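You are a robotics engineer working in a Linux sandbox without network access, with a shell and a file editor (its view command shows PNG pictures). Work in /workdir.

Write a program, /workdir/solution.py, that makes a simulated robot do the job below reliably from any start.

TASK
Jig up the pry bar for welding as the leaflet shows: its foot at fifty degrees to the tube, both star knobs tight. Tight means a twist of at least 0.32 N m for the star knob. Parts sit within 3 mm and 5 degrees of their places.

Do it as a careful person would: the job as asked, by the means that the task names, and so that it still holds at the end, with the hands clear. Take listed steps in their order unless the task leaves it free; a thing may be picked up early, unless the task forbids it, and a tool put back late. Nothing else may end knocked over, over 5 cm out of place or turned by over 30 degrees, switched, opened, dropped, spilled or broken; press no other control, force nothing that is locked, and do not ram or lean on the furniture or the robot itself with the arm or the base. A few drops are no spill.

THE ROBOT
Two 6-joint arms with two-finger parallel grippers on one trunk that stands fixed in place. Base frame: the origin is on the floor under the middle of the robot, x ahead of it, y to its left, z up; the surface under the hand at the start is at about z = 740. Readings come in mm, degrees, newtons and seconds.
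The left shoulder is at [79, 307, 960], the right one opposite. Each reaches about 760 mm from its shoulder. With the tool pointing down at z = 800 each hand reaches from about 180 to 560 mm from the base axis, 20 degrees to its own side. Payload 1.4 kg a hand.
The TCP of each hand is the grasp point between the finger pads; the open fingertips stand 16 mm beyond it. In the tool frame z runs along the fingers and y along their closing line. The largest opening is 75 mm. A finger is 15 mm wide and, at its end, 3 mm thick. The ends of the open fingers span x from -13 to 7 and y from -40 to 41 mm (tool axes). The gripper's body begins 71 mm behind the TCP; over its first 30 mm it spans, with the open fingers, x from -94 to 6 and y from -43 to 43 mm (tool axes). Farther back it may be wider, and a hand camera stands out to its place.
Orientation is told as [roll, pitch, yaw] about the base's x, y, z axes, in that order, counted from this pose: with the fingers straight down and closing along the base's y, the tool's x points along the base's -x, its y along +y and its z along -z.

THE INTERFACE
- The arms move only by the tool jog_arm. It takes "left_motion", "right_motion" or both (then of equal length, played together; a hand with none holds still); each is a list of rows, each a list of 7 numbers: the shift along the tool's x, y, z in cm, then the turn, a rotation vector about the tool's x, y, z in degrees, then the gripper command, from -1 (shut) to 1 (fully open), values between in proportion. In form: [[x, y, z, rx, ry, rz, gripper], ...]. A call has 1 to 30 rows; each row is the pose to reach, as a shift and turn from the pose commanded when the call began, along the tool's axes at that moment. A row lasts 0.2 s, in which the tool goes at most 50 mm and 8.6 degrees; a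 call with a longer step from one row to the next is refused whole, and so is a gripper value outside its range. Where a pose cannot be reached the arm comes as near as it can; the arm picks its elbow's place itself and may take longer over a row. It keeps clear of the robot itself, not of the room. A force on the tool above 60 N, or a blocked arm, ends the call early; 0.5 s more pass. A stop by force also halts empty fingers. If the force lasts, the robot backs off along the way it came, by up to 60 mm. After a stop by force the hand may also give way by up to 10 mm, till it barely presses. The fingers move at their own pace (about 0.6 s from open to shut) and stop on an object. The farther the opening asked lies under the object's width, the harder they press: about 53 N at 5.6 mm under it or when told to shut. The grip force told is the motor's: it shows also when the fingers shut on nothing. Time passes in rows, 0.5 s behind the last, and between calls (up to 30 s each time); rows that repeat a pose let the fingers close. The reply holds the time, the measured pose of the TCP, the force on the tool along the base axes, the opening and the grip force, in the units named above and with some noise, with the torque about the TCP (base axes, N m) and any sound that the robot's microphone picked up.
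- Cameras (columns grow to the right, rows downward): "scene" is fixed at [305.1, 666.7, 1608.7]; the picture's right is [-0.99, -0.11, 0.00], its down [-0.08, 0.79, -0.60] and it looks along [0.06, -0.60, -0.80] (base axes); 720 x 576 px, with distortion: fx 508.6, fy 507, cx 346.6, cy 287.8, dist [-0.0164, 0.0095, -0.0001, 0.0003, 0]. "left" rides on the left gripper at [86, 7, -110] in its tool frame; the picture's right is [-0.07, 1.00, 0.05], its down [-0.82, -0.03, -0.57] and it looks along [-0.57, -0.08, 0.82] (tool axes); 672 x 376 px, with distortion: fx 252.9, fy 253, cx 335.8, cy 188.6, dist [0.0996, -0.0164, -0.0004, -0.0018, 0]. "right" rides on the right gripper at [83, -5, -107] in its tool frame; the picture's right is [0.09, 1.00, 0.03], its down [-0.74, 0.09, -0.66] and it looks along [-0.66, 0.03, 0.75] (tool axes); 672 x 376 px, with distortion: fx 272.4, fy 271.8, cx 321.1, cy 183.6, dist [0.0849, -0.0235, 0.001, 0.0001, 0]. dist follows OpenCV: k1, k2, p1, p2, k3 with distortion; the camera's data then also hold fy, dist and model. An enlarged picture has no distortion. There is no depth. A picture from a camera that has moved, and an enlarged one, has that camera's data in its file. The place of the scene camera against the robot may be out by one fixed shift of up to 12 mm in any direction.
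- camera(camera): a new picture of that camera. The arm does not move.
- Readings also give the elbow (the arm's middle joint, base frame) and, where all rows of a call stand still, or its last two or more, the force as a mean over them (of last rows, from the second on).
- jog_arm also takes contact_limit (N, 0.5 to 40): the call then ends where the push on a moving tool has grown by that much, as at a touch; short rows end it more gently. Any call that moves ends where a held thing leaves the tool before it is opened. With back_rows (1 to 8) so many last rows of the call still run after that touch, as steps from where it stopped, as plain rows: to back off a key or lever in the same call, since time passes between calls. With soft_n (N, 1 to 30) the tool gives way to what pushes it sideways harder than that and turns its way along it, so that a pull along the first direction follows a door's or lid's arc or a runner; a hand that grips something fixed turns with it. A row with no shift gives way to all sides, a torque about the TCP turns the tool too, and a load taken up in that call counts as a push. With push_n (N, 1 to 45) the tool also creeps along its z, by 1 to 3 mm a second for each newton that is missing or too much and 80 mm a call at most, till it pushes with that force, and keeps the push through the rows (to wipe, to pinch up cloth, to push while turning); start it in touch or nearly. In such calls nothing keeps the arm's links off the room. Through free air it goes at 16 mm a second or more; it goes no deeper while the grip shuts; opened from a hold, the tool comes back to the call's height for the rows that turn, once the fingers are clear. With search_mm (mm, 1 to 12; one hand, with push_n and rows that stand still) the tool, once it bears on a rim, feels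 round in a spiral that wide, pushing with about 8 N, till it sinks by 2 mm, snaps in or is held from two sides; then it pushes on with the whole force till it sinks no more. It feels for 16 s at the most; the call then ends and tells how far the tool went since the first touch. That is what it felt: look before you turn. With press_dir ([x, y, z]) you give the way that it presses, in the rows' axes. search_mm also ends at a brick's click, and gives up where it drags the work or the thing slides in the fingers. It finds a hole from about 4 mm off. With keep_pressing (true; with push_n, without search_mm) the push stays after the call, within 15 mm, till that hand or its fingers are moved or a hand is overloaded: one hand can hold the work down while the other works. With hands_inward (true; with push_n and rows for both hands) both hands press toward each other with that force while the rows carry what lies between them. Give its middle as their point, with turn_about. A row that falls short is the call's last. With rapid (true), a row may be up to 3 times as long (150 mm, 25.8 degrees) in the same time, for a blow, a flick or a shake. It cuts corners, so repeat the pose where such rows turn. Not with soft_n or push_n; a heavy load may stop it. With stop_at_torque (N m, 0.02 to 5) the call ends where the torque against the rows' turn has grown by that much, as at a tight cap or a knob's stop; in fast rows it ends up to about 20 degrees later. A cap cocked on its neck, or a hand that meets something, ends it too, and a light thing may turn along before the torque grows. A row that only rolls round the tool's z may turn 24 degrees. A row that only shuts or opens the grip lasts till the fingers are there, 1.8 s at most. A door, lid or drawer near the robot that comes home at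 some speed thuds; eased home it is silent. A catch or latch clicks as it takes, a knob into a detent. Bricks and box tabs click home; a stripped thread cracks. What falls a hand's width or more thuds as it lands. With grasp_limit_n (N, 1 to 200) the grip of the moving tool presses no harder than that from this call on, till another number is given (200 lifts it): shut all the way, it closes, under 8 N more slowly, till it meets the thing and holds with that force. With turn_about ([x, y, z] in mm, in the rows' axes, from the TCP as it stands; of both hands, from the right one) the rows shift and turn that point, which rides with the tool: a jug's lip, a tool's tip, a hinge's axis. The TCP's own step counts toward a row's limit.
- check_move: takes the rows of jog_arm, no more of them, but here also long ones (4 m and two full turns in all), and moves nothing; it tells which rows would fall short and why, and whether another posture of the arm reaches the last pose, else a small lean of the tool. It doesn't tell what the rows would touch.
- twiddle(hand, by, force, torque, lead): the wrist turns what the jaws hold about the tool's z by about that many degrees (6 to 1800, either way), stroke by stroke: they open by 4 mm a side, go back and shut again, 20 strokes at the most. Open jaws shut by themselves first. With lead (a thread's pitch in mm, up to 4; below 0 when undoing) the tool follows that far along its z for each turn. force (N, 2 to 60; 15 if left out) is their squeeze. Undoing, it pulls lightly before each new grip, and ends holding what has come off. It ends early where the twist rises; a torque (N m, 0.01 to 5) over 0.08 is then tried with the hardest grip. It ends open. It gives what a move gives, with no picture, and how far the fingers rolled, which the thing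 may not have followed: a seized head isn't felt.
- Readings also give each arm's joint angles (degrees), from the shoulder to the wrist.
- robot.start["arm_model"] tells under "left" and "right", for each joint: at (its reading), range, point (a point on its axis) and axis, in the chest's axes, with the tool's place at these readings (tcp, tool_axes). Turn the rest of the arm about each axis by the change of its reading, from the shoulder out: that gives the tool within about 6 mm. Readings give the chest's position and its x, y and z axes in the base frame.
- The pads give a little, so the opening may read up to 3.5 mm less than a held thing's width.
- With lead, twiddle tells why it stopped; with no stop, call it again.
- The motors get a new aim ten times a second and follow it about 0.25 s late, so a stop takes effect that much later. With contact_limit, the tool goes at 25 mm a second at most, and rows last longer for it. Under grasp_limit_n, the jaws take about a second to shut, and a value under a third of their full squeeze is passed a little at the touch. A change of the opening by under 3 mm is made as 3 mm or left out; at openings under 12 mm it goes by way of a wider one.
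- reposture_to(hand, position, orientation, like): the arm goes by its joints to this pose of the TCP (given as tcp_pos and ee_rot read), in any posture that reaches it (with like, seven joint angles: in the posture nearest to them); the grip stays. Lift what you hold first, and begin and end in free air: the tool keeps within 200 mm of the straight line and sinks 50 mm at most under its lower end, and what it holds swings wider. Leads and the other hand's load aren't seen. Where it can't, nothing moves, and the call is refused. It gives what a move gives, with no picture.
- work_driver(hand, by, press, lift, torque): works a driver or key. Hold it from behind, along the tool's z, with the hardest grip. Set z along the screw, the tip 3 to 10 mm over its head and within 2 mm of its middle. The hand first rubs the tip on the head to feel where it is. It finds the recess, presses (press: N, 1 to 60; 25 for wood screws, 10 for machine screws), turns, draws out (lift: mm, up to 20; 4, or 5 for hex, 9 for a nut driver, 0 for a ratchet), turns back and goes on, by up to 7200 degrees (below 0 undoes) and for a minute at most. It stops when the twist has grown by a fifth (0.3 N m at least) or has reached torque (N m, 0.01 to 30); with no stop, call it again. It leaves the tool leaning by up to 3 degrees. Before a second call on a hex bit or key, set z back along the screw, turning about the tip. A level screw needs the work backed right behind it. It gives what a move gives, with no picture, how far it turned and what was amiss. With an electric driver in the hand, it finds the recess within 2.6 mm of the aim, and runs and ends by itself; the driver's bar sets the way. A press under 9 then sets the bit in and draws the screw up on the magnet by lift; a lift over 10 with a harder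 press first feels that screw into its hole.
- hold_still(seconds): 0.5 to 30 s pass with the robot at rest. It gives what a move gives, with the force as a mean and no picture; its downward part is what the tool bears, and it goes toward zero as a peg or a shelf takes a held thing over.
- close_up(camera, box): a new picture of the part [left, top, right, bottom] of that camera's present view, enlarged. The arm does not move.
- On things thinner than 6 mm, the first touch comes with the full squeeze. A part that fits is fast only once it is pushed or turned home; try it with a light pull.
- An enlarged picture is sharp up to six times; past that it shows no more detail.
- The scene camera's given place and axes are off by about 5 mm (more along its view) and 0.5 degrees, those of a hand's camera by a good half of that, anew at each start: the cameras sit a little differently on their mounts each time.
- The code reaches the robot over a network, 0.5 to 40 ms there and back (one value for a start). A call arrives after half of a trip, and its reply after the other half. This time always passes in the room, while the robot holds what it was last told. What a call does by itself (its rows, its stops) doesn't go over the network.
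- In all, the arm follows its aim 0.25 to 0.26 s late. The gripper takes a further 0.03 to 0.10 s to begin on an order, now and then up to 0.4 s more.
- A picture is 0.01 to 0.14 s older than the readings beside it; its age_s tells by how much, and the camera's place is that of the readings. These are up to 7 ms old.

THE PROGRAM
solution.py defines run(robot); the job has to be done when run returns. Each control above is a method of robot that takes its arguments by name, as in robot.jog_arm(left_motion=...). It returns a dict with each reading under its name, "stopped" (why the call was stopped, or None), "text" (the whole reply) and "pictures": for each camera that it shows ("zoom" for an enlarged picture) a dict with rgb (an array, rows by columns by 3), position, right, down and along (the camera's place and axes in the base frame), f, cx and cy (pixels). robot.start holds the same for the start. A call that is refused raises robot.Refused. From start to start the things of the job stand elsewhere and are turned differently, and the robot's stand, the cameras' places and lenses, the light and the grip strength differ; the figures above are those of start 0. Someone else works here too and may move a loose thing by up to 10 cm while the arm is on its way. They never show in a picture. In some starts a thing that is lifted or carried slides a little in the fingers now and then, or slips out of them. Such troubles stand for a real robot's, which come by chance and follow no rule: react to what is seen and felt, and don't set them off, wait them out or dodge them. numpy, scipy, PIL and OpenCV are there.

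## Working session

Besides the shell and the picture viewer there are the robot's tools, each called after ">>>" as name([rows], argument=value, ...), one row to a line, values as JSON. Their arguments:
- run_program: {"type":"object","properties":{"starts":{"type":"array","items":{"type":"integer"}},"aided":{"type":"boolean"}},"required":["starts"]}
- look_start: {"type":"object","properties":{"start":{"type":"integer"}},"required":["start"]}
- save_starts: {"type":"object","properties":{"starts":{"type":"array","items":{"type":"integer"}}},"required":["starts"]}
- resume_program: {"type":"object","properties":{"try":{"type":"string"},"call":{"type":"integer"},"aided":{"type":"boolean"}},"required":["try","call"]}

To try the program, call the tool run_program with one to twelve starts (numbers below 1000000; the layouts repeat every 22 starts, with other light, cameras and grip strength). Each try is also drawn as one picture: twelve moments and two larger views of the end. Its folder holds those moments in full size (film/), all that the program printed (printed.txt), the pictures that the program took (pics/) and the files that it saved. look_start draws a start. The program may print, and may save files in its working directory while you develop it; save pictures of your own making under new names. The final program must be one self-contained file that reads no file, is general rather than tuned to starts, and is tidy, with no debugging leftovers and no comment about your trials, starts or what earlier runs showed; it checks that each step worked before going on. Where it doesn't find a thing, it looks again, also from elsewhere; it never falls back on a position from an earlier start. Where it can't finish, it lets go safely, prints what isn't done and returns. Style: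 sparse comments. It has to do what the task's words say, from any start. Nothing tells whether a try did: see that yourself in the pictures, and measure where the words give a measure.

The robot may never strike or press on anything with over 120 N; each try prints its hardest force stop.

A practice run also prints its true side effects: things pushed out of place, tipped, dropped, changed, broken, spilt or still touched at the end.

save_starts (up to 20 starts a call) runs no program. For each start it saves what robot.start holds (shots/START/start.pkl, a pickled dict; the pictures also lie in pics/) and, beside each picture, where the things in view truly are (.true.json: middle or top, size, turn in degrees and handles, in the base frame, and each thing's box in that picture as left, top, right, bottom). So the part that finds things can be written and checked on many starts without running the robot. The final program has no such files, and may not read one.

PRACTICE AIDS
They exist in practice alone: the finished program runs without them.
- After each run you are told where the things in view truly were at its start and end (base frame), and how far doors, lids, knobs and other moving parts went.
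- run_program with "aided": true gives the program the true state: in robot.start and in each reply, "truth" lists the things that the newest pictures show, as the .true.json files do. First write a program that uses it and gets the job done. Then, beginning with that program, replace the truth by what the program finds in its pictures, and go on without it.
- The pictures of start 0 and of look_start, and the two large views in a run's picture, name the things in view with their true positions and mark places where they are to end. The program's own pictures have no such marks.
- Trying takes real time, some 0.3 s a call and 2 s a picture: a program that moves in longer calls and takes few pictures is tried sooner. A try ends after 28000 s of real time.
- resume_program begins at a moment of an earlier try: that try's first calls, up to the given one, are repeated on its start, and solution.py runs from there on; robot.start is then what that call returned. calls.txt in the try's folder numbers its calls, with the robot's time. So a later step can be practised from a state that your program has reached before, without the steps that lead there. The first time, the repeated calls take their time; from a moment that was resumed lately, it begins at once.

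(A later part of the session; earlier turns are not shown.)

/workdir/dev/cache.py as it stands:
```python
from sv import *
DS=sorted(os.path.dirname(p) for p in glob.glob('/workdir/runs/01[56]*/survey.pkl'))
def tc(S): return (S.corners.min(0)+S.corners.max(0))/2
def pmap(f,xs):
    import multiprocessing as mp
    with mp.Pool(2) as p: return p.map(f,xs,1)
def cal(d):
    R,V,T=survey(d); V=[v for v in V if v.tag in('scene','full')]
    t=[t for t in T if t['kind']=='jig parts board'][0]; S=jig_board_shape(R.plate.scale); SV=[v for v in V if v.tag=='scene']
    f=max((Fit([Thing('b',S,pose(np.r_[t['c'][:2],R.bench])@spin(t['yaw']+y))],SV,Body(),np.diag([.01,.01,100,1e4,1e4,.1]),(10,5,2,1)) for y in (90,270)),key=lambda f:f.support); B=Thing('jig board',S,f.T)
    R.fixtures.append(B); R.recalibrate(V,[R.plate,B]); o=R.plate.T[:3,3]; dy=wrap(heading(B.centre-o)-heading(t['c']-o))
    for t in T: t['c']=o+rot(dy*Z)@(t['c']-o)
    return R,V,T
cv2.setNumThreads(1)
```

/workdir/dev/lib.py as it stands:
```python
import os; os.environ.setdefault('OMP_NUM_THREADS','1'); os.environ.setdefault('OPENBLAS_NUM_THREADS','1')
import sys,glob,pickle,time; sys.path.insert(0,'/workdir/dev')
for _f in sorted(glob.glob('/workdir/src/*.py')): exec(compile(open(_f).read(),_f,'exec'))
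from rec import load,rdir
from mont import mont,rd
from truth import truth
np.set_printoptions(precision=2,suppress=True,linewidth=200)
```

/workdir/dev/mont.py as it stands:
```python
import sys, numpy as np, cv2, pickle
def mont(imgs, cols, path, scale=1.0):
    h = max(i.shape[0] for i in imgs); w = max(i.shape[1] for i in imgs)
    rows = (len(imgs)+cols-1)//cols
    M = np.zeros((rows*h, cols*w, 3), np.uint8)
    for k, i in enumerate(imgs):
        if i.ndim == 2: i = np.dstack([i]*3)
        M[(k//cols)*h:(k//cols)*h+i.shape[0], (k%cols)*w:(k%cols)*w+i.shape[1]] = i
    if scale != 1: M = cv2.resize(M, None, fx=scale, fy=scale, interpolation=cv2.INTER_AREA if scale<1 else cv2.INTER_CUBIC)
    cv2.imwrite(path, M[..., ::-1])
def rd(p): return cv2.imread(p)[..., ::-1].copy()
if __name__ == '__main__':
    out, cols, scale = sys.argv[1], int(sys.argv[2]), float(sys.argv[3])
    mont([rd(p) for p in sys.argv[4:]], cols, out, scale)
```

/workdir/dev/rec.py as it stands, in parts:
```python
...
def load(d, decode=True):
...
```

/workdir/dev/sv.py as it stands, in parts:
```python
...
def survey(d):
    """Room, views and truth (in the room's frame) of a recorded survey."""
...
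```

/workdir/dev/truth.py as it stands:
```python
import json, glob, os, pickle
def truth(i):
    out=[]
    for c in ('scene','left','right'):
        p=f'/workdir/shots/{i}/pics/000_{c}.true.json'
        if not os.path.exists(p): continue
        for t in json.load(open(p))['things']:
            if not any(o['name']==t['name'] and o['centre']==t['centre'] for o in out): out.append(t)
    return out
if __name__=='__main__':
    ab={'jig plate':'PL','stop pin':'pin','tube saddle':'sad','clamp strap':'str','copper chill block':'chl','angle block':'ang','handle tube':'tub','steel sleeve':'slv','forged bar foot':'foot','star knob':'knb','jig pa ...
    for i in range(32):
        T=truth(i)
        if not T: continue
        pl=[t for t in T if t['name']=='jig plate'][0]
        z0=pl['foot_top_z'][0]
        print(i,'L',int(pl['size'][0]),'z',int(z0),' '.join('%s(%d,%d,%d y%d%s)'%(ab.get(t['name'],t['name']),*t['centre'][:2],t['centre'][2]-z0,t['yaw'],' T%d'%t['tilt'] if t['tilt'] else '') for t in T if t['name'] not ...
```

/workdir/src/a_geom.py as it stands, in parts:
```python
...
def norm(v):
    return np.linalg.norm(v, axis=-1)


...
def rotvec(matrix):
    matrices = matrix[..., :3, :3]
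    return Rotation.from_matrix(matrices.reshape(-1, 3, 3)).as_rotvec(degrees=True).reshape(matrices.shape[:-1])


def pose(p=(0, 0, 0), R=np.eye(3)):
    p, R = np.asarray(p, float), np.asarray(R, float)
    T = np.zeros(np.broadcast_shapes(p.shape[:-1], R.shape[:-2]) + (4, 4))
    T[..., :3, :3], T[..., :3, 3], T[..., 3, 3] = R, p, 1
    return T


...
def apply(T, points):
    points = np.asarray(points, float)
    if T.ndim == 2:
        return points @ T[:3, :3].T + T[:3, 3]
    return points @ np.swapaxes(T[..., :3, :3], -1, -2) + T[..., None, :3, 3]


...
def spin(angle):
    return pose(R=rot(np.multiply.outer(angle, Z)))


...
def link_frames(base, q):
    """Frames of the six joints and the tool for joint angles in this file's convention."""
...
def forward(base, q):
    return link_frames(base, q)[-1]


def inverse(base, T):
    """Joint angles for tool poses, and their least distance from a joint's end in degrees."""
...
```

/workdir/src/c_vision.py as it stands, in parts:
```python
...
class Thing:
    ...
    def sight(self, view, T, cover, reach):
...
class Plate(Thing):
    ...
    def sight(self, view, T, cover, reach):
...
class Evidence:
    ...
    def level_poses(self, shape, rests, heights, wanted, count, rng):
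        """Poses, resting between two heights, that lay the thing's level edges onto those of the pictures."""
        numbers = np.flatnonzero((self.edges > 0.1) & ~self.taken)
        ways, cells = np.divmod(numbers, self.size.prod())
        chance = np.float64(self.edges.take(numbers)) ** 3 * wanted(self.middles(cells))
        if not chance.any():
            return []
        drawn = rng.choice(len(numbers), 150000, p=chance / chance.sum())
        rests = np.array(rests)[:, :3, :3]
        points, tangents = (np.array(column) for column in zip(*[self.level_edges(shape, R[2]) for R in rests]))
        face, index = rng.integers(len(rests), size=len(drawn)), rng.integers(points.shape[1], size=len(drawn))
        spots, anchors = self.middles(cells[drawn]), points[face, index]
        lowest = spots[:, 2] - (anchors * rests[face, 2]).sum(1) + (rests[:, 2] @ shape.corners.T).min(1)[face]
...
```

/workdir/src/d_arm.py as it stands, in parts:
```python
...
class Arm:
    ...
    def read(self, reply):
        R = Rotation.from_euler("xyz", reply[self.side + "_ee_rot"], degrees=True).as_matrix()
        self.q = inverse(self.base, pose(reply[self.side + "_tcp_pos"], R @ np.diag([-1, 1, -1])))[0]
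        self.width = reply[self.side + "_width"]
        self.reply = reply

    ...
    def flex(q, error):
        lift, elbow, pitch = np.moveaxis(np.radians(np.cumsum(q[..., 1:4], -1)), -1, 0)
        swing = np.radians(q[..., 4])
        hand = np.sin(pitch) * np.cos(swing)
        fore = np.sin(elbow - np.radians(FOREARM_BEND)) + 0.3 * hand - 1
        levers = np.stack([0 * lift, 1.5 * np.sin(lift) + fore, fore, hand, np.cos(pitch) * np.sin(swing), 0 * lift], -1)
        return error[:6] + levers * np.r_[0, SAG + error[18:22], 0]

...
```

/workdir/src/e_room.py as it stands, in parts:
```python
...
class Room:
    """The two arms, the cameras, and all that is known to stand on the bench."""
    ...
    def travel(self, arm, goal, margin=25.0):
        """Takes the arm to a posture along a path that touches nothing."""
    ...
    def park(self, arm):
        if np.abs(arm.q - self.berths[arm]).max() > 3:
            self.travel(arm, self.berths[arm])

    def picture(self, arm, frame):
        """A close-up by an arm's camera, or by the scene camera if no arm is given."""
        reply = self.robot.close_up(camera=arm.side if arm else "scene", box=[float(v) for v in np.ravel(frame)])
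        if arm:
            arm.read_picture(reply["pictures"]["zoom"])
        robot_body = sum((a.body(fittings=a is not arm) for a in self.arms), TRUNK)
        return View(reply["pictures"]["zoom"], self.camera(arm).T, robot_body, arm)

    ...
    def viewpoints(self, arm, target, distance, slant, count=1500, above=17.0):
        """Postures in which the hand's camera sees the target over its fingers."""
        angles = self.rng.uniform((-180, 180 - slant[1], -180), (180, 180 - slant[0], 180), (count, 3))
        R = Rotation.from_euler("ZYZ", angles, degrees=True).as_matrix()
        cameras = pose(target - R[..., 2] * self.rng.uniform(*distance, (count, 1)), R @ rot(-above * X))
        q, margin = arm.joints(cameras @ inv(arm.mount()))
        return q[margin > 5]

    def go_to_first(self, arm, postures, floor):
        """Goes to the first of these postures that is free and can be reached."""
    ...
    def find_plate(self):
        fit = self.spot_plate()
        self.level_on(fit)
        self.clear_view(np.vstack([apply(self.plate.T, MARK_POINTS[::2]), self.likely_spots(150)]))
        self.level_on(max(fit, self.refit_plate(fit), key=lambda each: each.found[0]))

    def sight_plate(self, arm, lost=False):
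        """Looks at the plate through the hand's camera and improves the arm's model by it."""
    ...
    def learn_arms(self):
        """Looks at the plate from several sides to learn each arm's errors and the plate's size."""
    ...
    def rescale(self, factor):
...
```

View /tmp/a.png

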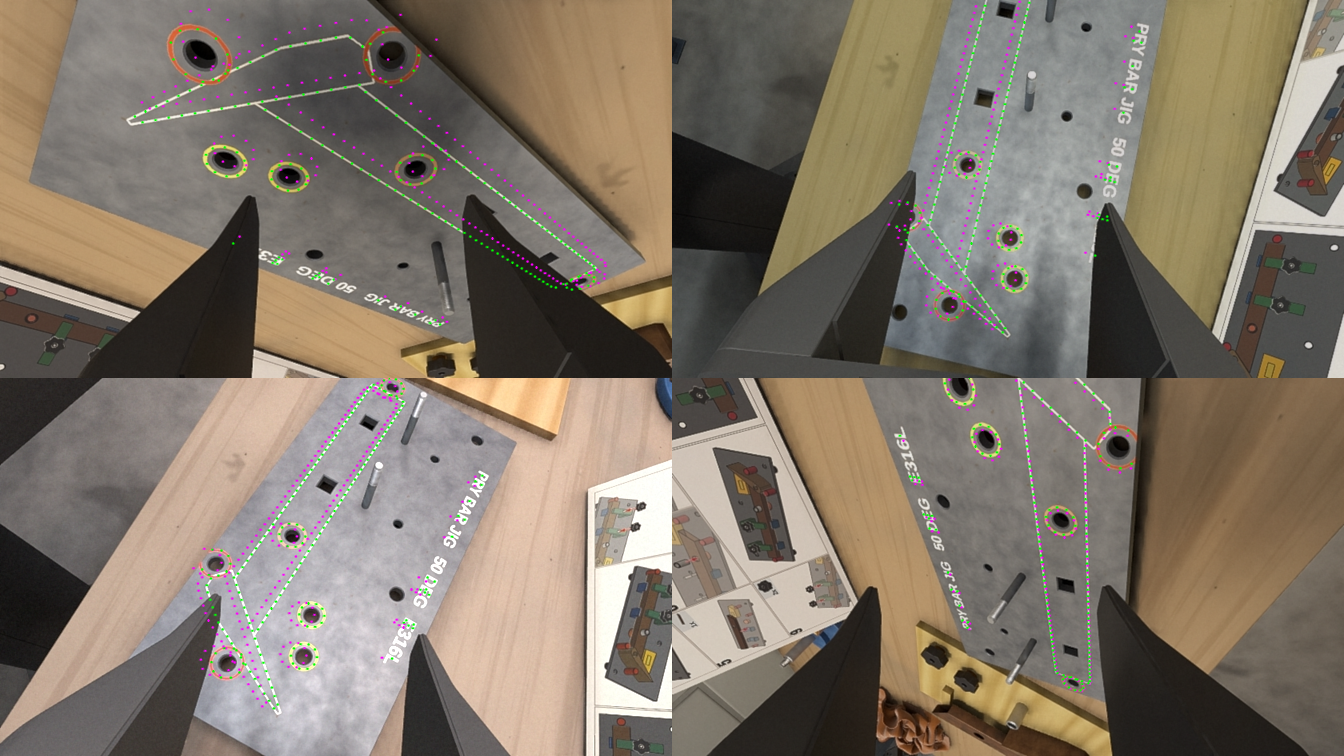

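```bash
cd /workdir/dev && cat > t6.py <<'E'
from cache import *
def go(d):
    R,V,T=survey(d); R.rescale(R.true_scale/R.plate.scale); pl=[t for t in T if t['name']=='jig plate'][0]; s=R.true_scale
    M=pose(np.add(pl['centre'],[0,0,-15.7*s]))@spin(pl['yaw'])@inv(R.plate.T); out=[]
    for a in R.arms:
        q,seen,c,w=(np.array(x) for x in zip(*a.sightings)); fm=inv(a.mount_fit.motion)@a.given_mount
        out.append(dict(n=d[-2:]+a.side[0],s=a.sightings,base=a.base,mount=a.given_mount,fm=fm,q=q,true=M@inv(seen)@inv(fm),M=M,q0=Arm(R.robot,a.side).q))
    return out
A=sum(pmap(go,DS),[]); pickle.dump(A,open('/tmp/sight.pkl','wb'))
for a in A:
    if a['n'] in('48r','53r','46r','48l'):
        rd_=forward(a['base'],a['q']); print(a['n'],a['q0'].round())
        for q,t,r in zip(a['q'],a['true'],rd_): print(q.round(),r[:3,3].round(),(t[:3,3]-r[:3,3]).round(1),'%.1f'%norm(t[:3,3]-r[:3,3]),rotvec(t@inv(r)).round(1),(inverse(a['base'],t)[0]-q).round(1))
E
python t6.py
```

```text
46r [-22.   6. 101.  74.   0. -21.]
[53. 34. 63. 57. -3. -6.] [349.  90. 974.] [  7.5 -26.6 -14.4] 31.1 [-5.1  5.1 -0.6] [-3.1  3.7 -4.2  7.7 -1.7 -2. ]
[  61.    5.  138.  -24.    4. -105.] [324.  70. 962.] [ 19.4 -18.3 -35.9] 44.7 [-5.7  4.1  0. ] [-5.1  3.4 -1.   4.6 -4.6 -2.3]
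[ 58.  14. 127. -15.   0. 111.] [284. 134. 932.] [ 17.2 -20.4 -30. ] 40.2 [-5.3  4.9  0.5] [-4.7  3.  -2.1  6.4 -4.7 -2.6]
[ 31.  51.  62.  50. -48. 103.] [432. 104. 941.] [  5.6 -17.3 -10.3] 20.9 [-2.9  7.  -1.3] [-2.1  4.1 -5.9  9.9 -1.2 -0.8]
[ 86.  35.  77.  38.  43. -83.] [240. 189. 997.] [ 26.4 -23.3 -24.1] 42.7 [-7.1  1.  -0.1] [-3.7 -0.5  4.3  0.6 -2.  -4.1]
[ 67.  35.  77.  34.  16. 109.] [292. 217. 940.] [ 18.5 -27.7 -25.1] 41.7 [-6.1  4.2 -0.2] [-3.9  2.4 -1.9  6.1 -2.8 -2.7]
[ 34.  13. 124.  -2. -38.  82.] [327.  45. 947.] [ 12.3 -15.1 -18.7] 27.0 [-2.7  6.7 -0.2] [-3.4  4.7 -4.4  8.2 -3.1 -2.1]
[  67.   54.   35.   64.   12. -102.] [356. 214. 982.] [ 17.5 -28.5 -24.4] 41.4 [-6.3  3.3 -0.8] [-3.1  2.5 -1.9  6.2 -1.3 -2. ]
48l [32.  5. 92. 83. -0. 31.]
[-25.  61.  37.  80.  -2.  -2.] [486. 104. 874.] [-0.5  5.5 -0.2] 5.5 [ 0.8  2.8 -1.1] [  0.6   6.8 -12.8   8.9   0.5   1.7]
[-47.   4. 154. -31. -42. 112.] [388. 154. 927.] [ 8.9  4.1 -8.8] 13.2 [ 3.1  2.2 -1. ] [ 2.4  1.8 -1.   0.8  2.3  3.3]
[ -1.  -9. 157. -21.  37. -99.] [367. 162. 940.] [ 4.4  0.4 -7.7] 8.9 [ 0.4  2.2 -0.7] [ 0.3  2.8 -2.1  2.2  0.5  1.1]
[  11.   35.   77.   63.   52. -104.] [ 527.  228. 1000.] [ 3.1  1.  -1.3] 3.6 [-1.1  1.7 -0.4] [ 0.2  2.5 -3.4  3.4  0.8  0.8]
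[-12.   8. 115.  28.  10.  75.] [461. 228. 919.] [ 0.6  3.7 -6.9] 7.8 [ 0.5  2.6 -0.8] [ 0.8  2.2 -2.2  2.8  0.7  1.4]
[ -41.    4.  117.   26.  -16. -100.] [382.  30. 945.] [ 2.8  8.1 -8.9] 12.3 [ 2.6  2.4 -0.9] [ 1.5  2.  -1.9  2.8  0.8  2.3]
[-53.  41.  81.  55. -52.  90.] [454.  45. 938.] [ 8.4  7.4 -4.1] 11.9 [ 3.   2.3 -0.2] [ 1.5  1.5 -1.7  1.9  0.1  2.7]
[ -16.   35.   81.   47.   12. -107.] [515.  88. 905.] [-1.8  3.8 -5.6] 7.0 [ 0.8  1.8 -1. ] [ 0.4  1.6 -2.1  2.7  0.1  1.5]
48r [-35.   4. 100.  75.   1. -35.]
[39. 63. 35. 61. -1. -1.] [487.  44. 865.] [ -8.6 -22.9  -8.5] 25.9 [-5.7  4.1  0.6] [-0.8  5.  -8.6 10.3  1.4 -1.9]
[  47.    7.  141.  -33.   12. -104.] [419. -26. 963.] [ 18.8  -7.2 -29.9] 36.0 [-6.1  3.2 -0.5] [-2.8  5.3 -3.7  4.3 -1.2 -2.9]
[ 19.   9. 127.  -2. -43. 110.] [400. -33. 983.] [ 14.2  -0.4 -24.4] 28.2 [-3.7  4.5  0. ] [-0.5  5.8 -5.7  7.   1.2 -2.4]
[  69.   39.   80.   29.   49. -103.] [387. 130. 980.] [ 21.4  -9.8 -12.4] 26.6 [-7.9  1.5  0.4] [-2.7  3.  -3.3  4.3 -0.2 -5.2]
[ 18.  47.  49.  68. -45. 102.] [ 508.   -2. 1022.] [ -6.   -5.5 -16.4] 18.3 [-3.9  4.1  0.5] [ 0.   3.4 -4.8  7.5  2.2 -1.5]
[  20.   28.   83.   32.  -30. -105.] [559. -69. 975.] [  5.2  -6.  -23.1] 24.4 [-4.1  4.5  0. ] [-0.3  5.6 -7.1  8.   1.7 -1.8]
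[ 52.  27.  89.  30.  12. 111.] [385. 125. 947.] [ 13.  -17.1 -23.4] 31.8 [-6.8  3.1  0.6] [-2.3  4.8 -5.8  7.6  0.1 -3.5]
[ 48.  23.  96.  22.  15. -38.] [434.  16. 943.] [ 10.9 -14.6 -16.9] 24.8 [-6.6  3.   0.5] [-1.8  4.5 -4.9  6.4  0.4 -3.3]
53r [-33.   6.  88.  86.   1. -33.]
[42. 37. 68. 54. -1.  7.] [407.  27. 924.] [  3.4 -10.3  -8.7] 13.9 [-5.3  1.1 -1.3] [-0.   3.9 -5.2  5.6  3.4  0.1]
[  44.    4.  139.  -21.    4. -110.] [417. -30. 953.] [  8.8  -8.7 -20.4] 23.9 [-3.7  1.9 -2.5] [-0.8  3.5 -1.6  2.   2.2 -0.2]
[ 23.  21. 128. -18. -40.  98.] [398.  -2. 922.] [ 10.3   0.9 -18.2] 20.9 [-3.4  3.7 -1.7] [ 0.2  3.1 -3.8  5.4  2.5  0.1]
[ 19.  63.  37.  69. -48. 109.] [531.  27. 955.] [ -7.1   1.2 -19. ] 20.3 [-4.9  3.2 -0.6] [ 1.   1.8 -2.   3.9  3.8  1.3]
[  73.   49.   76.   33.   54. -100.] [367. 144. 922.] [11.2 -7.8 -5.2] 14.6 [-4.8 -1.8 -1. ] [-1.2  2.1 -1.3  1.3  2.9 -2.3]
[  23.   31.   79.   40.  -25. -100.] [539. -59. 952.] [  0.2  -6.4 -16.1] 17.3 [-4.5  2.7 -1.9] [ 0.6  3.1 -3.5  4.4  3.8  0.8]
[ 45.  28. 107.   2.   1. 109.] [408. 105. 893.] [  9.6  -9.2 -19.3] 23.4 [-4.6  2.  -1.9] [-0.8  3.  -3.6  5.2  2.2 -0.3]
[ 51.  57.  39.  62.  12. -97.] [490.  98. 934.] [  1.8 -12.4 -10.9] 16.6 [-5.4 -0.3 -1.6] [ 0.1  3.7 -4.7  5.   4.   0.4]
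```

```bash
cd /workdir/dev && cat > t7.py <<'E'
from lib import *
A=pickle.load(open('/tmp/sight.pkl','rb'))
names=['J%d%s'%(j+1,c) for j in range(7) for c in('x','y','z','rx','ry','rz')]+['%s%d'%(k,j+1) for k in('gain','sin2','cos2','cos') for j in range(6)]+['sag%d'%j for j in(2,3,4,5)]+['scale']
def fk(q,e,a):
    e0=np.zeros(23); e0[18:22]=e[66:70]; r=np.radians(q); qq=q+Arm.flex(q,e0)+e[42:48]*(q-(0,30,80,30,0,0))/100+e[48:54]*np.sin(2*r)+e[54:60]*np.cos(2*r)+e[60:66]*np.cos(r); b=np.radians(FOREARM_BEND); T=inv(a['M'])@pose(a['base'],rot(TRUNK_LEAN))
    for i,(o,ax) in enumerate([(0*X,Z),(20*X,Y),(264*Z,Y),(FOREARM*np.array([-np.sin(b),0,np.cos(b)]),Y),(74*Z,X),(0*Z,Z)]): T=T@pose(o+e[6*i:6*i+3],rot(e[6*i+3:6*i+6]))@pose(R=rot(qq[:,i,None]*ax))
    T=T@pose(TOOL)@a['fm']@pose(e[36:39],rot(e[39:42])); c=a['s'][0][2]; T[:,:3,3]=c+(T[:,:3,3]-c)*(1+e[70]/100); return T
def res(a,e):
    q,seen,c,w=(np.array(x) for x in zip(*a['s'])); m=fk(q,e,a)@seen; r=np.c_[apply(m,c[:,None])[:,0]-c,rotvec(m)]; return (w@r[...,None]).ravel(),r
sp=np.r_[np.tile([3,3,3,1,1,1],7),np.full(24,.3),[.2]*4,.1]; sp[:3]=12; sp[[22,27,35]]=3; sp[36:42]=.3; mu=0*sp
E=np.zeros((len(A),len(sp)))
for outer in range(4):
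    Js=[];ys=[]
    for a,e in zip(A,E):
        r=res(a,e)[0]; J=np.stack([(res(a,e+d)[0]-r)/1e-3 for d in 1e-3*np.eye(len(e))],1); Js.append(J); ys.append(J@e-r)
    Js=np.array(Js); ys=np.array(ys)
    for it in range(1 if outer<2 else 400):
        C=np.linalg.inv(np.swapaxes(Js,1,2)@Js+np.diag(sp**-2.)); E=(C@((ys[:,None]@Js)[:,0]+mu/sp**2)[...,None])[...,0]
        if outer>=2: sp=np.sqrt(np.maximum((E**2).sum(0)/np.maximum((1-np.einsum('nii->ni',C)/sp**2).sum(0),1e-9),1e-6))
    print(np.mean([(res(a,e)[0]**2).sum() for a,e in zip(A,E)]))
print(' '.join('%s %.2f(%.1f/%.1f)'%(n,s,l,r) for n,s,l,r in zip(names,sp,E[::2].mean(0),E[1::2].mean(0)) if s>.02))
print(' '.join('%s %.1f'%(a['n'],np.sqrt((norm(res(a,e)[1][:,:3])**2).mean())) for a,e in zip(A,E)))
pickle.dump((names,E,sp),open('/tmp/E.pkl','wb'))
E
time python t7.py
```

```text
88.78218017388573
22.83453033070786
45.780209456096415
45.66510404099405
J1x 9.45(2.1/6.1) J1y 3.20(0.4/2.0) J1z 2.16(-0.8/-0.5) J1rx 0.23(0.0/-0.2) J1ry 0.35(0.0/0.1) J1rz 0.46(0.0/-0.1) J2x 1.72(-0.1/-0.7) J2y 0.77(-0.1/-0.4) J2z 0.71(-0.1/-0.1) J2ry 0.52(0.4/0.1) J3y 0.34(-0.0/-0.1) J3z 1.61(0.1/-1.0) J3ry 0.79(0.3/0.5) J3rz 0.12(0.0/-0.0) J4y 0.31(-0.0/-0.1) J4rx 0.04(-0.0/-0.0) J4ry 2.56(-0.1/1.5) J5x 0.16(-0.0/0.0) J5y 0.45(-0.0/-0.1) J5z 1.22(-0.1/-0.0) J6x 0.46(-0.0/0.1) J6y 1.51(0.2/-1.4) J6z 0.94(0.1/0.4) J6rx 1.40(0.2/0.1) J6ry 0.14(0.1/-0.0) J6rz 1.83(0.1/-0.0) J7x 0.12(-0.0/0.0) J7z 0.57(0.0/0.2) J7rx 0.13(0.1/0.1) J7ry 0.05(-0.0/-0.0) J7rz 0.10(-0.0/-0.1) gain4 0.26(-0.0/0.1) gain6 0.07(-0.1/-0.0) sin21 0.04(0.0/0.0) sin24 0.20(0.1/0.0) sin26 0.03(0.0/0.0) cos23 0.24(0.0/0.1) cos26 0.07(0.0/-0.0) cos1 0.21(-0.1/0.1) cos2 0.64(-0.0/0.2) sag4 0.37(0.1/-0.2) scale 0.20(-0.0/-0.1)
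44l 0.7 44r 1.5 46l 1.0 46r 2.2 47l 0.9 47r 2.3 48l 1.1 48r 2.2 49l 1.0 49r 1.1 50l 0.9 50r 1.4 51l 0.8 51r 0.9 52l 1.2 52r 1.1 53l 1.1 53r 2.2 55l 1.1 55r 1.1 54l 1.0 54r 1.1 56l 1.1 56r 1.3 57l 1.0 57r 1.6 58l 0.8 58r 1.0 59l 0.9 59r 1.8 60l 0.9 60r 1.0 61l 0.8 61r 1.8 62l 1.4 62r 1.0 64l 0.7 64r 1.2 65l 1.0 65r 1.0 67l 0.7 67r 0.9
real	0m8.169s
user	0m7.745s
sys	0m0.273s
```

```bash
cd /workdir/dev && cat > t6.py <<'E'
from cache import *
names,E,sp=pickle.load(open('/tmp/E.pkl','rb')); A=pickle.load(open('/tmp/sight.pkl','rb')); k=[i for i in range(len(sp)) if sp[i]>.2]
C=np.corrcoef(E[:,k].T); print([(names[k[i]],names[k[j]],round(C[i,j],2),round(np.polyfit(E[:,k[i]],E[:,k[j]],1)[0],2)) for i in range(len(k)) for j in range(i) if abs(C[i,j])>.6].__repr__().replace('np.float64',''))
for n in('48',):
    d=[d for d in DS if d[-2:]==n][0]; R,V,T=survey(d); a=R.arms[1]; L=load(d,False); k=0
    for (n0,k0,r0),(n1,k1,r1) in zip(L[1:],L[2:]):
        if n0=='jog_arm' and 'right_motion' in k0 and n1=='close_up' and k1['camera']=='right' and k<8:
            k+=1; a.read(r0); j=r0['right_joint angles']; print(a.q.round(1),np.array([j[0],j[1],j[3],j[4],j[5]-90,j[6]])-a.q, r0['right_elbow']-link_frames(a.base,a.q)[2][:3,3])
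E
python t6.py
```

```text
[('J2z', 'J1z', (1.0), (9.38)), ('J2ry', 'J1ry', (-0.63), (-0.59)), ('J3y', 'J2y', (1.0), (4.98)), ('J3z', 'J2x', (0.7), (0.7)), ('J3z', 'J2y', (0.64), (0.22)), ('J3z', 'J3y', (0.64), (0.04)), ('J3ry', 'J2x', (0.67), (1.29)), ('J4y', 'J2y', (1.0), (6.09)), ('J4y', 'J3y', (1.0), (1.22)), ('J4y', 'J3z', (0.64), (11.39)), ('J4ry', 'J1x', (0.96), (3.32)), ('J4ry', 'J3z', (-0.6), (-0.29)), ('J5y', 'J2y', (1.0), (2.92)), ('J5y', 'J3y', (1.0), (0.59)), ('J5y', 'J3z', (0.64), (5.45)), ('J5y', 'J4y', (1.0), (0.48)), ('J6y', 'J2y', (0.62), (0.2)), ('J6y', 'J3y', (0.62), (0.04)), ('J6y', 'J4y', (0.62), (0.03)), ('J6y', 'J5y', (0.62), (0.07)), ('J6z', 'J2y', (-0.64), (-0.49)), ('J6z', 'J3y', (-0.64), (-0.1)), ('J6z', 'J3z', (-0.63), (-1.41)), ('J6z', 'J4y', (-0.64), (-0.08)), ('J6z', 'J4ry', (0.65), (3.03)), ('J6z', 'J5y', (-0.64), (-0.17)), ('J6rx', 'J1rz', (0.78), (0.25)), ('gain4', 'J2x', (-0.76), (-5.97)), ('sin24', 'J3ry', (-0.63), (-2.79)), ('cos23', 'J2x', (-0.81), (-4.71)), ('cos23', 'J3z', (-0.72), (-4.18)), ('cos23', 'J3ry', (-0.77), (-2.3)), ('cos23', 'J4ry', (0.66), (7.78)), ('cos23', 'J6z', (0.7), (1.8)), ('cos23', 'gain4', (0.74), (0.54)), ('cos23', 'sin24', (0.62), (0.42)), ('cos2', 'J2x', (-0.79), (-1.73)), ('cos2', 'J3z', (-0.74), (-1.61)), ('cos2', 'J3ry', (-0.71), (-0.8)), ('cos2', 'J6z', (0.65), (0.63)), ('cos2', 'gain4', (0.74), (0.21)), ('cos2', 'cos23', (0.84), (0.32)), ('sag4', 'J2y', (0.67), (1.07)), ('sag4', 'J3y', (0.67), (0.21)), ('sag4', 'J4y', (0.67), (0.18)), ('sag4', 'J5y', (0.67), (0.37)), ('sag4', 'J6z', (-0.62), (-1.29))]
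[38.7 62.7 35.5 61.2 -0.6 -0.5] [-0.01  0.04 -0.13  0.09 -0.03 -0.04] [ 0.3  -0.07 -0.25]
[  47.1    6.7  140.8  -33.2   11.8 -103.7] [-0.07  0.    0.07 -0.11 -0.05  0.  ] [ 0.3  -0.09 -0.2 ]
[ 18.6   9.2 126.6  -2.1 -43.5 110.5] [ 0.04 -0.02  0.11 -0.07  0.03  0.04] [0.14 0.18 0.21]
[  69.4   38.6   79.7   29.5   49.  -102.6] [ 0.05 -0.   -0.03  0.01  0.    0.01] [-0.34  0.05 -0.21]
[ 17.7  47.   48.8  67.6 -44.6 101.8] [-0.03  0.11 -0.33  0.19 -0.02 -0.12] [0.07 0.21 0.03]
[  20.    28.2   83.    31.8  -29.9 -105.4] [-0.01 -0.08  0.06 -0.04 -0.05  0.01] [0.05 0.38 0.4 ]
[ 52.   26.8  89.4  29.9  11.8 111.5] [-0.07 -0.    0.06 -0.12 -0.05 -0.04] [ 0.34 -0.41  0.46]
[ 48.4  22.8  95.5  22.1  15.3 -37.7] [-0.01  0.04 -0.06 -0.08  0.02  0.04] [-0.17 -0.36 -0.44]
```

```bash
cd /workdir/dev && cat > t6.py <<'E'
from lib import *
from scipy.optimize import least_squares
A=pickle.load(open('/tmp/sight.pkl','rb'))
for a in A:
    q=a['q']; F=lambda x:pose(a['base'],rot(TRUNK_LEAN))@forward(0*X,q+Arm.flex(q,np.r_[x[0],0,0,x[1:4],np.zeros(17)]))
    x=least_squares(lambda x:rotvec(a['true']@inv(F(x))).ravel(),np.zeros(4)); a['x']=x.x; a['rr']=np.sqrt(2*x.cost/24); a['rem']=a['true'][:,:3,3]-F(x.x)[:,:3,3]
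A.sort(key=lambda a:a['x'][1])
for a in A[::2]: print(a['n'],a['x'].round(1),'%.2f'%a['rr'],a['rem'].mean(0).round(),a['rem'].std(0).round(1),a['q0'][0].round())
for a in A[:2]+A[-3:]:
    print(a['n'],a['x'])
    for q,r in zip(a['q'],a['rem']): print('  ',q.round(),r.round(1))
E
python t6.py
```

```text
49l [-0.5 -4.3  0.9 -3.3] 0.24 [-17.   8.  -2.] [1.3 1.8 1.7] 30.0
44l [ 0.3 -2.8  1.1 -3.5] 0.14 [-13.   3.  -2.] [0.6 0.7 0.8] 22.0
49r [-0.3 -0.9 -0.2 -0.6] 0.19 [-7.  2. -4.] [1.1 1.2 1.5] -37.0
47l [ 0.4 -0.7  0.9  1. ] 0.17 [-3. -0. -3.] [0.6 0.6 1.8] -14.0
59l [ 0.2 -0.4  1.2  4.5] 0.13 [-3. -1. -4.] [0.8 0.8 1.7] 26.0
65r [ 0.5  0.3  1.4 -1.6] 0.21 [ 0.  1. -6.] [1.2 1.1 1. ] -18.0
62l [ 0.7  0.6 -0.1  4.3] 0.24 [-2. -9. -5.] [1.2 1.5 1.6] 28.0
60r [-0.1  0.7  1.  -0.5] 0.18 [ 0.  3. -7.] [1.7 1.5 0.5] 29.0
64l [ 0.7  0.8  1.7 -2.3] 0.30 [ 1.  0. -5.] [1.  1.5 0.9] 44.0
58r [-1.1  0.9 -2.  -0. ] 0.15 [ 1.  1. -5.] [1.4 1.7 0.6] -46.0
62r [0.9 1.1 1.7 1. ] 0.18 [ 6. -3. -6.] [1.8 1.3 0.9] 16.0
57l [0.2 1.2 1.1 2. ] 0.20 [ 5.  0. -5.] [1.  0.9 1.2] 35.0
47r [ 0.4  2.   1.6 -3.5] 0.21 [ 8.  4. -9.] [2.5 1.2 1.2] -27.0
59r [-0.4  2.4 -0.8  0.4] 0.19 [ 7. -0. -7.] [1.5 1.1 2.3] -41.0
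54l [ 0.   3.3  0.9 -0.7] 0.15 [13.  3. -6.] [0.5 1.2 1.7] -30.0
53l [-0.6  3.3 -1.2 -0.8] 0.20 [13.  1. -6.] [0.5 0.9 2. ] 34.0
55l [0.1 3.6 1.5 0. ] 0.13 [15.  2. -7.] [0.8 1.  2.3] 23.0
61r [-0.1  3.8 -1.   1.9] 0.21 [13. -2. -8.] [3.  1.4 1.3] -40.0
52l [-0.4  4.1 -0.1  0.8] 0.21 [18.  2. -8.] [0.9 1.1 1.6] 16.0
53r [0.7 4.5 3.  1. ] 0.27 [ 14.   3. -10.] [3.8 0.9 1.7] -33.0
48r [ 0.   6.7  1.  -1.2] 0.27 [ 22.   4. -10.] [6.2 2.3 1.3] -35.0
49l [-0.46 -4.35  0.89 -3.35]
   [-29.  38.  63.  69.   1.   1.] [-16.4   8.3  -2.1]
   [-45.   3. 145. -11. -27. 107.] [-16.9   8.9  -1. ]
   [  5.  12. 134.   5.  53. -91.] [-19.2   5.5  -3.5]
   [ -34.    4.  134.    4.   -5. -109.] [-17.2   8.6  -0.6]
   [  -0.   62.   51.   78.   50. -109.] [-15.2   3.8  -5.2]
   [-66.  31.  89.  63. -54.  57.] [-15.3   9.3   0.6]
   [-20.   7. 119.  24.  10.  89.] [-17.4   7.8  -1.7]
   [-14.  33.  92.  39.  23. -91.] [-18.4   8.3  -2.4]
61l [ 0.26 -3.45  1.03 -1.81]
   [-27.  27.  92.  49.  -2.   2.] [-15.3   2.4  -2.8]
   [ 13. -14. 160.   3.  53. -90.] [-14.6   3.5  -1.2]
   [-65.  12. 133.  15. -54.  82.] [-15.3   4.3  -0.7]
   [  6.  50.  73.  80.  51. -77.] [-15.6   2.6  -4.4]
   [-62.  47.  69.  82. -50.   9.] [-15.5   1.3  -3.2]
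   [ -29.  -21.  166.  -13.    2. -113.] [-14.4   2.8   0.5]
   [-29. -14. 153.  -4.  -2. 110.] [-15.    2.9  -1.3]
   [ -47.    5.  113.   45.  -20. -103.] [-14.1   2.   -1.3]
56l [0.05 4.73 0.14 2.21]
   [-17.  11. 106.  56.  -0.  -1.] [18.  -2.  -7.4]
   [ 39. -28. 163.  22.  52. -90.] [17.8 -0.9 -4.2]
   [-74. -28. 150.  52. -52.  75.] [14.8 -0.6 -5.5]
   [  26.   40.   84.   79.   38. -100.] [17.8 -0.5 -9. ]
   [ 21.   8. 100.  71.  21. 112.] [17.7  0.9 -8.6]
   [ -7. -47. 167.  16.   4.  96.] [17.2 -0.4 -6.8]
   [-50.  39.  86.  79. -39.  78.] [ 15.5  -1.1 -10.4]
   [ -13.  -21.  149.   18.   -1. -109.] [17.3 -1.7 -7.3]
48r [ 0.04  6.73  1.05 -1.21]
   [39. 63. 35. 61. -1. -1.] [10.9 -1.4 -9.3]
   [  47.    7.  141.  -33.   12. -104.] [ 25.7   3.8 -10.4]
   [ 19.   9. 127.  -2. -43. 110.] [ 25.7   5.2 -11.1]
   [  69.   39.   80.   29.   49. -103.] [26.5  4.7 -8.2]
   [ 18.  47.  49.  68. -45. 102.] [ 12.3   1.9 -12.5]
   [  20.   28.   83.   32.  -30. -105.] [ 25.6   4.6 -11.5]
   [ 52.  27.  89.  30.  12. 111.] [26.8  4.7 -9.4]
   [ 48.  23.  96.  22.  15. -38.] [25.4  6.6 -9.8]
46r [-0.57  7.13 -1.64  0.82]
   [53. 34. 63. 57. -3. -6.] [ 26.9  -2.4 -10.8]
   [  61.    5.  138.  -24.    4. -105.] [ 26.7  -4.9 -10.7]
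   [ 58.  14. 127. -15.   0. 111.] [26.4 -4.2 -8.3]
   [ 31.  51.  62.  50. -48. 103.] [ 18.1  -5.5 -12. ]
   [ 86.  35.  77.  38.  43. -83.] [ 26.6  -3.7 -11.9]
   [ 67.  35.  77.  34.  16. 109.] [28.2 -3.2 -9.8]
   [ 34.  13. 124.  -2. -38.  82.] [ 26.4  -3.8 -10.5]
   [  67.   54.   35.   64.   12. -102.] [ 27.   -3.  -11.7]
```

```bash
cd /workdir && cp solution.py dev/survey_solution.py && cat > solution.py <<'E'
exec(open('/workdir/dev/lib.py').read())
def run(robot):
    R=Room(robot); R.find_plate(); R.learn_arms(); pl=[t for t in robot.start['truth'] if t['name']=='jig plate'][0]; s=pl['size'][0]/400; R.rescale(s/R.plate.scale); out=[]
    M=pose(np.add(pl['centre'],[0,0,-15.7*s]))@spin(pl['yaw'])@inv(R.plate.T)
    for a in R.arms:
        tags=['cal']*len(a.sightings)
        def look(tag):
            if R.sight_plate(a,lost=True): tags.append(tag)
        q=R.viewpoints(a,R.plate.T[:3,3],(220,420),(0,55),60000,12); q=q[(q[:,2]<34)&(np.abs(q[:,4])<60)]; q=q[np.argsort(np.abs(q[:,0]))]
        if len(q) and R.go_to_first(a,q,R.bench+90):
            q0=a.aim.copy(); d=q0[2]-26
            look('far'); robot.hold_still(seconds=5); look('wait')
            for e in (26,32,38,45,52,60,68,76,85,95,85,76,68,60,52,45,38,32,26):
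                dq=e-q0[2]; R.travel(a,q0+(0,-dq*.55,dq,-dq*.55,0,0)); look('sweep')
        q=R.viewpoints(a,R.plate.T[:3,3],(220,420),(0,55),30000,12); q=q[(q[:,2]<80)&(np.abs(q[:,4])<60)&(np.abs(q[:,0])<45)]
        for i in range(10):
            if len(q[i::10]) and R.go_to_first(a,q[i::10],R.bench+90): look('rand')
        R.park(a); fm=inv(a.mount_fit.motion)@a.given_mount; qq,seen,c,w=(np.array(x) for x in zip(*a.sightings))
        out.append(dict(n=a.side[0],s=a.sightings,base=a.base,fm=fm,q=qq,true=M@inv(seen)@inv(fm),M=M,tags=tags)); pickle.dump(out,open('sweep.pkl','wb'))
E
```

```text
(no output)
```

>>> run_program(starts=[48,46,49], aided=true)

```text
start 48: the program ran to its end; ended at 268 s after 182 calls; force stops 0; side effects: none; picture: runs/017_start48/film.png
truly, at the start (base frame, mm): jig plate middle [533.0, 104.0, 789.0], turned -87.0 degrees; stop pin middle [322.0, -174.0, 771.0], turned 170.0 degrees; stop pin middle [435.0, -328.0, 771.0], turned 11.0 degrees; stop pin middle [628.0, -323.0, 771.0], turned 39.0 degrees; tube saddle middle [470.0, -161.0, 774.0], turned 69.0 degrees; clamp strap middle [545.0, -262.0, 784.0], turned -115.0 degrees; tube saddle middle [545.0, -196.0, 774.0], turned 65.0 degrees; clamp strap middle [529.0, -370.0, 771.0], turned -158.0 degrees; copper chill block middle [612.0, -227.0, 768.0], turned -134.0 degrees; angle block middle [427.0, -259.0, 773.0], turned -115.0 degrees; handle tube middle [579.0, 497.0, 782.0], turned -16.0 degrees; steel sleeve middle [557.0, 391.0, 777.0], turned 75.0 degrees; forged bar foot middle [518.0, 450.0, 782.0], turned -8.0 degrees; star knob middle [630.0, 358.0, 771.0], turned -42.0 degrees; star knob middle [673.0, 326.0, 771.0], turned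 -14.0 degrees; jig parts board middle [482.0, -233.0, 774.0], turned -115.0 degrees
truly, at the end (base frame, mm): jig plate middle [533.0, 104.0, 789.0], turned -87.0 degrees; stop pin middle [322.0, -174.0, 771.0], turned 170.0 degrees; stop pin middle [435.0, -328.0, 771.0], turned 11.0 degrees; stop pin middle [628.0, -323.0, 771.0], turned 39.0 degrees; tube saddle middle [470.0, -161.0, 774.0], turned 69.0 degrees; clamp strap middle [545.0, -262.0, 784.0], turned -115.0 degrees; tube saddle middle [545.0, -196.0, 774.0], turned 65.0 degrees; clamp strap middle [529.0, -370.0, 771.0], turned -158.0 degrees; copper chill block middle [612.0, -227.0, 768.0], turned -134.0 degrees; angle block middle [427.0, -259.0, 773.0], turned -115.0 degrees; handle tube middle [579.0, 497.0, 782.0], turned -16.0 degrees; steel sleeve middle [557.0, 391.0, 777.0], turned 75.0 degrees; forged bar foot middle [518.0, 450.0, 782.0], turned -8.0 degrees; star knob middle [630.0, 358.0, 771.0], turned -42.0 degrees; star knob middle [673.0, 326.0, 771.0], turned -14.0 degrees; jig parts board middle [482.0, -233.0, 774.0], turned -115.0 degrees

start 46: the program ran to its end; ended at 200 s after 135 calls; force stops 0; side effects: none; picture: runs/017_start46/film.png
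truly, at the start (base frame, mm): jig plate middle [406.0, 227.0, 780.0], turned -88.0 degrees; stop pin middle [392.0, -165.0, 766.0], turned 82.0 degrees; stop pin middle [336.0, -236.0, 761.0], turned -1.0 degrees; stop pin middle [304.0, -84.0, 761.0], turned 147.0 degrees; tube saddle middle [486.0, 15.0, 753.0], turned -80.0 degrees; clamp strap middle [585.0, -125.0, 775.0], turned -89.0 degrees; tube saddle middle [556.0, -62.0, 765.0], turned 85.0 degrees; clamp strap middle [637.0, -169.0, 754.0], turned -95.0 degrees; copper chill block middle [633.0, -61.0, 758.0], turned 81.0 degrees; angle block middle [434.0, -275.0, 755.0], turned 172.0 degrees; handle tube middle [320.0, 619.0, 772.0], turned 14.0 degrees; steel sleeve middle [350.0, 505.0, 767.0], turned -70.0 degrees; forged bar foot middle [273.0, 492.0, 772.0], turned -37.0 degrees; star knob middle [408.0, 515.0, 761.0], turned -43.0 degrees; star knob middle [438.0, 578.0, 761.0], turned 38.0 degrees; bar parts board middle [355.0, 560.0, 751.0], turned -80.0 degrees
truly, at the end (base frame, mm): jig plate middle [406.0, 227.0, 780.0], turned -88.0 degrees; stop pin middle [392.0, -165.0, 766.0], turned 82.0 degrees; stop pin middle [336.0, -236.0, 761.0], turned -1.0 degrees; stop pin middle [304.0, -84.0, 761.0], turned 147.0 degrees; tube saddle middle [486.0, 15.0, 753.0], turned -80.0 degrees; clamp strap middle [585.0, -125.0, 775.0], turned -89.0 degrees; tube saddle middle [556.0, -62.0, 765.0], turned 85.0 degrees; clamp strap middle [637.0, -169.0, 754.0], turned -95.0 degrees; copper chill block middle [633.0, -61.0, 758.0], turned 81.0 degrees; angle block middle [434.0, -275.0, 755.0], turned 172.0 degrees; handle tube middle [320.0, 619.0, 772.0], turned 14.0 degrees; steel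 sleeve middle [350.0, 505.0, 767.0], turned -70.0 degrees; forged bar foot middle [273.0, 492.0, 772.0], turned -37.0 degrees; star knob middle [408.0, 515.0, 761.0], turned -43.0 degrees; star knob middle [438.0, 578.0, 761.0], turned 38.0 degrees

start 49: the program ran to its end; ended at 200 s after 135 calls; force stops 0; side effects: none; picture: runs/017_start49/film.png
truly, at the start (base frame, mm): jig plate middle [506.0, 42.0, 786.0], turned 179.0 degrees; stop pin middle [316.0, -214.0, 768.0], turned -76.0 degrees; stop pin middle [377.0, -114.0, 768.0], turned -148.0 degrees; stop pin middle [571.0, -143.0, 768.0], turned 37.0 degrees; tube saddle middle [308.0, -322.0, 766.0], turned 80.0 degrees; clamp strap middle [569.0, -284.0, 782.0], turned -99.0 degrees; tube saddle middle [551.0, -220.0, 771.0], turned 81.0 degrees; clamp strap middle [559.0, -344.0, 782.0], turned -99.0 degrees; copper chill block middle [625.0, -232.0, 765.0], turned 72.0 degrees; angle block middle [454.0, -313.0, 770.0], turned -101.0 degrees; handle tube middle [587.0, 469.0, 780.0], turned -179.0 degrees; steel sleeve middle [577.0, 327.0, 775.0], turned 143.0 degrees; forged bar foot middle [484.0, 373.0, 779.0], turned 126.0 degrees; star knob middle [610.0, 348.0, 769.0], turned -65.0 degrees; star knob middle [684.0, 292.0, 769.0], turned -26.0 degrees; bar parts board middle [583.0, 393.0, 759.0], turned -105.0 degrees
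truly, at the end (base frame, mm): jig plate middle [506.0, 42.0, 786.0], turned 179.0 degrees; stop pin middle [316.0, -214.0, 768.0], turned -76.0 degrees; stop pin middle [377.0, -114.0, 768.0], turned -148.0 degrees; stop pin middle [571.0, -143.0, 768.0], turned 37.0 degrees; tube saddle middle [308.0, -322.0, 766.0], turned 80.0 degrees; clamp strap middle [569.0, -284.0, 782.0], turned -99.0 degrees; tube saddle middle [551.0, -220.0, 771.0], turned 81.0 degrees; clamp strap middle [559.0, -344.0, 782.0], turned -99.0 degrees; copper chill block middle [625.0, -232.0, 765.0], turned 72.0 degrees; angle block middle [454.0, -313.0, 770.0], turned -101.0 degrees; handle tube middle [587.0, 469.0, 780.0], turned -179.0 degrees; steel sleeve middle [577.0, 327.0, 775.0], turned 143.0 degrees; forged bar foot middle [484.0, 373.0, 779.0], turned 126.0 degrees; star knob middle [610.0, 348.0, 769.0], turned -65.0 degrees; star knob middle [684.0, 292.0, 769.0], turned -26.0 degrees
```

```bash
cd /workdir/dev && cat > t6.py <<'E'
from lib import *
from scipy.optimize import least_squares
for n,k in((48,1),(49,0)):
    a=pickle.load(open('/workdir/runs/017_start%d/sweep.pkl'%n,'rb'))[k]
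    q=a['q']; B=pose(a['base']-4*Z,rot(TRUNK_LEAN)); fl=lambda x:Arm.flex(q,np.r_[x[0],0,0,x[1:4],np.zeros(17)]); F=lambda x:B@forward(0*X,q+fl(x))
    x=least_squares(lambda x:rotvec(a['true']@inv(F(x))).ravel(),np.zeros(4)).x; rem=a['true'][:,:3,3]-F(x)[:,:3,3]; dq=inverse(0*X,inv(B)@a['true'])[0]-q; print(n,x)
    for t,q_,r,d,o in list(zip(a['tags'],q,rem,dq,rotvec(a['true']@inv(F(x)))))[7:]: print(t[:2],q_.round().astype(int),r.round().astype(int),d.round().astype(int)[:4],'%.1f'%norm(o))
E
python t6.py | tr -s ' '
```

```text
48 [ 0.1 6.77 1.2 -1.16]
ca [62 47 51 65 36 3] [27 4 -6] [-3 6 -9 8] 0.5
fa [ 14 68 31 78 -55 71] [ 7 -2 -8] [ 0 5 -8 10] 0.2
wa [ 14 68 31 78 -55 71] [ 7 -2 -8] [ 0 5 -7 10] 0.2
sw [ 13 71 25 80 -55 71] [ 5 -3 -8] [ 0 4 -6 9] 0.3
sw [ 13 69 30 79 -55 71] [ 6 -2 -8] [ 0 5 -7 10] 0.1
sw [ 13 65 38 75 -55 71] [ 9 -1 -9] [ 0 5 -8 10] 0.2
sw [ 13 61 44 72 -55 71] [11 -1 -9] [ 0 6 -9 10] 0.2
sw [ 13 57 52 67 -55 71] [14 -1 -9] [ 0 6 -8 10] 0.2
sw [ 13 52 60 62 -55 71] [16 0 -9] [ 0 6 -8 10] 0.2
sw [ 13 48 67 58 -55 71] [18 1 -9] [ 0 6 -8 10] 0.1
sw [ 13 44 76 54 -55 71] [21 2 -9] [ 0 6 -9 10] 0.2
sw [ 13 39 85 49 -55 71] [24 3 -9] [ 0 6 -9 10] 0.2
sw [ 13 33 95 43 -55 71] [25 4 -9] [ 0 6 -8 10] 0.4
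sw [ 13 38 86 48 -55 71] [24 4 -8] [ 0 6 -9 10] 0.3
sw [ 13 43 77 53 -55 71] [21 4 -8] [ 0 6 -9 10] 0.4
sw [ 13 47 69 57 -55 71] [19 3 -8] [ 0 6 -9 10] 0.3
sw [ 13 52 60 62 -55 71] [16 2 -7] [ 0 6 -9 10] 0.3
sw [ 13 56 53 66 -55 71] [13 1 -8] [ 0 5 -8 10] 0.2
sw [ 13 61 45 71 -55 71] [11 0 -8] [ 0 5 -8 10] 0.2
sw [ 13 65 38 74 -55 71] [ 9 -1 -7] [ 0 5 -8 10] 0.2
sw [ 13 68 31 78 -55 71] [ 7 -2 -7] [ 0 5 -7 10] 0.2
sw [ 13 70 28 79 -55 71] [ 6 -2 -9] [ 0 5 -8 10] 0.2
ra [ 34 27 75 46 -5 -36] [27 5 -7] [-1 7 -8 9] 0.1
ra [34 25 70 59 -9 13] [28 5 -7] [-1 7 -9 9] 0.5
ra [ 35 51 46 59 -10 24] [17 -1 -6] [ -1 7 -10 11] 0.4
ra [ 29 34 66 46 -18 -111] [22 5 -7] [-1 6 -7 9] 0.4
ra [ 44 45 52 53 4 -80] [18 4 -5] [-1 5 -8 9] 0.3
ra [ 17 51 50 68 -43 56] [15 0 -8] [ 0 6 -9 10] 0.1
ra [ 19 60 33 75 -36 10] [11 -4 -7] [ -1 7 -12 13] 0.4
ra [ 41 47 35 69 4 -85] [13 -1 -6] [-1 4 -5 8] 0.5
ra [ 22 52 41 74 -34 53] [12 -1 -8] [-1 6 -9 11] 0.2
ra [42 49 42 68 1 32] [17 1 -6] [ -1 7 -12 12] 0.5
49 [-0.46 -4.08 1.02 -3.1 ]
ca [-55 11 113 38 -40 63] [-16 9 3] [-2 -3 3 -3] 0.4
ra [-19 41 66 65 17 -34] [-17 9 1] [ 0 -5 8 -7] 0.4
ra [-22 57 39 81 14 21] [-10 3 -3] [-1 -3 8 -7] 0.6
ra [-28 54 45 77 -1 -82] [-12 7 -1] [ 0 -4 9 -8] 0.5
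ra [ -8 40 71 64 34 -111] [-16 8 1] [ 0 -4 7 -6] 0.1
ra [-44 33 59 79 -13 -87] [-14 8 5] [-1 -5 6 -6] 0.6
ra [ 5 55 60 76 55 -107] [-17 8 1] [ 1 -4 8 -6] 0.3
ra [-20 41 55 78 11 85] [-15 8 1] [ 0 -4 7 -6] 0.5
ra [-22 32 60 78 4 93] [-15 8 2] [ 0 -4 6 -6] 0.4
ra [-21 54 44 79 13 -30] [-11 4 -2] [ 0 -4 8 -8] 0.7
ra [-39 52 43 83 -15 -45] [-12 5 0] [-1 -5 8 -8] 0.6
```

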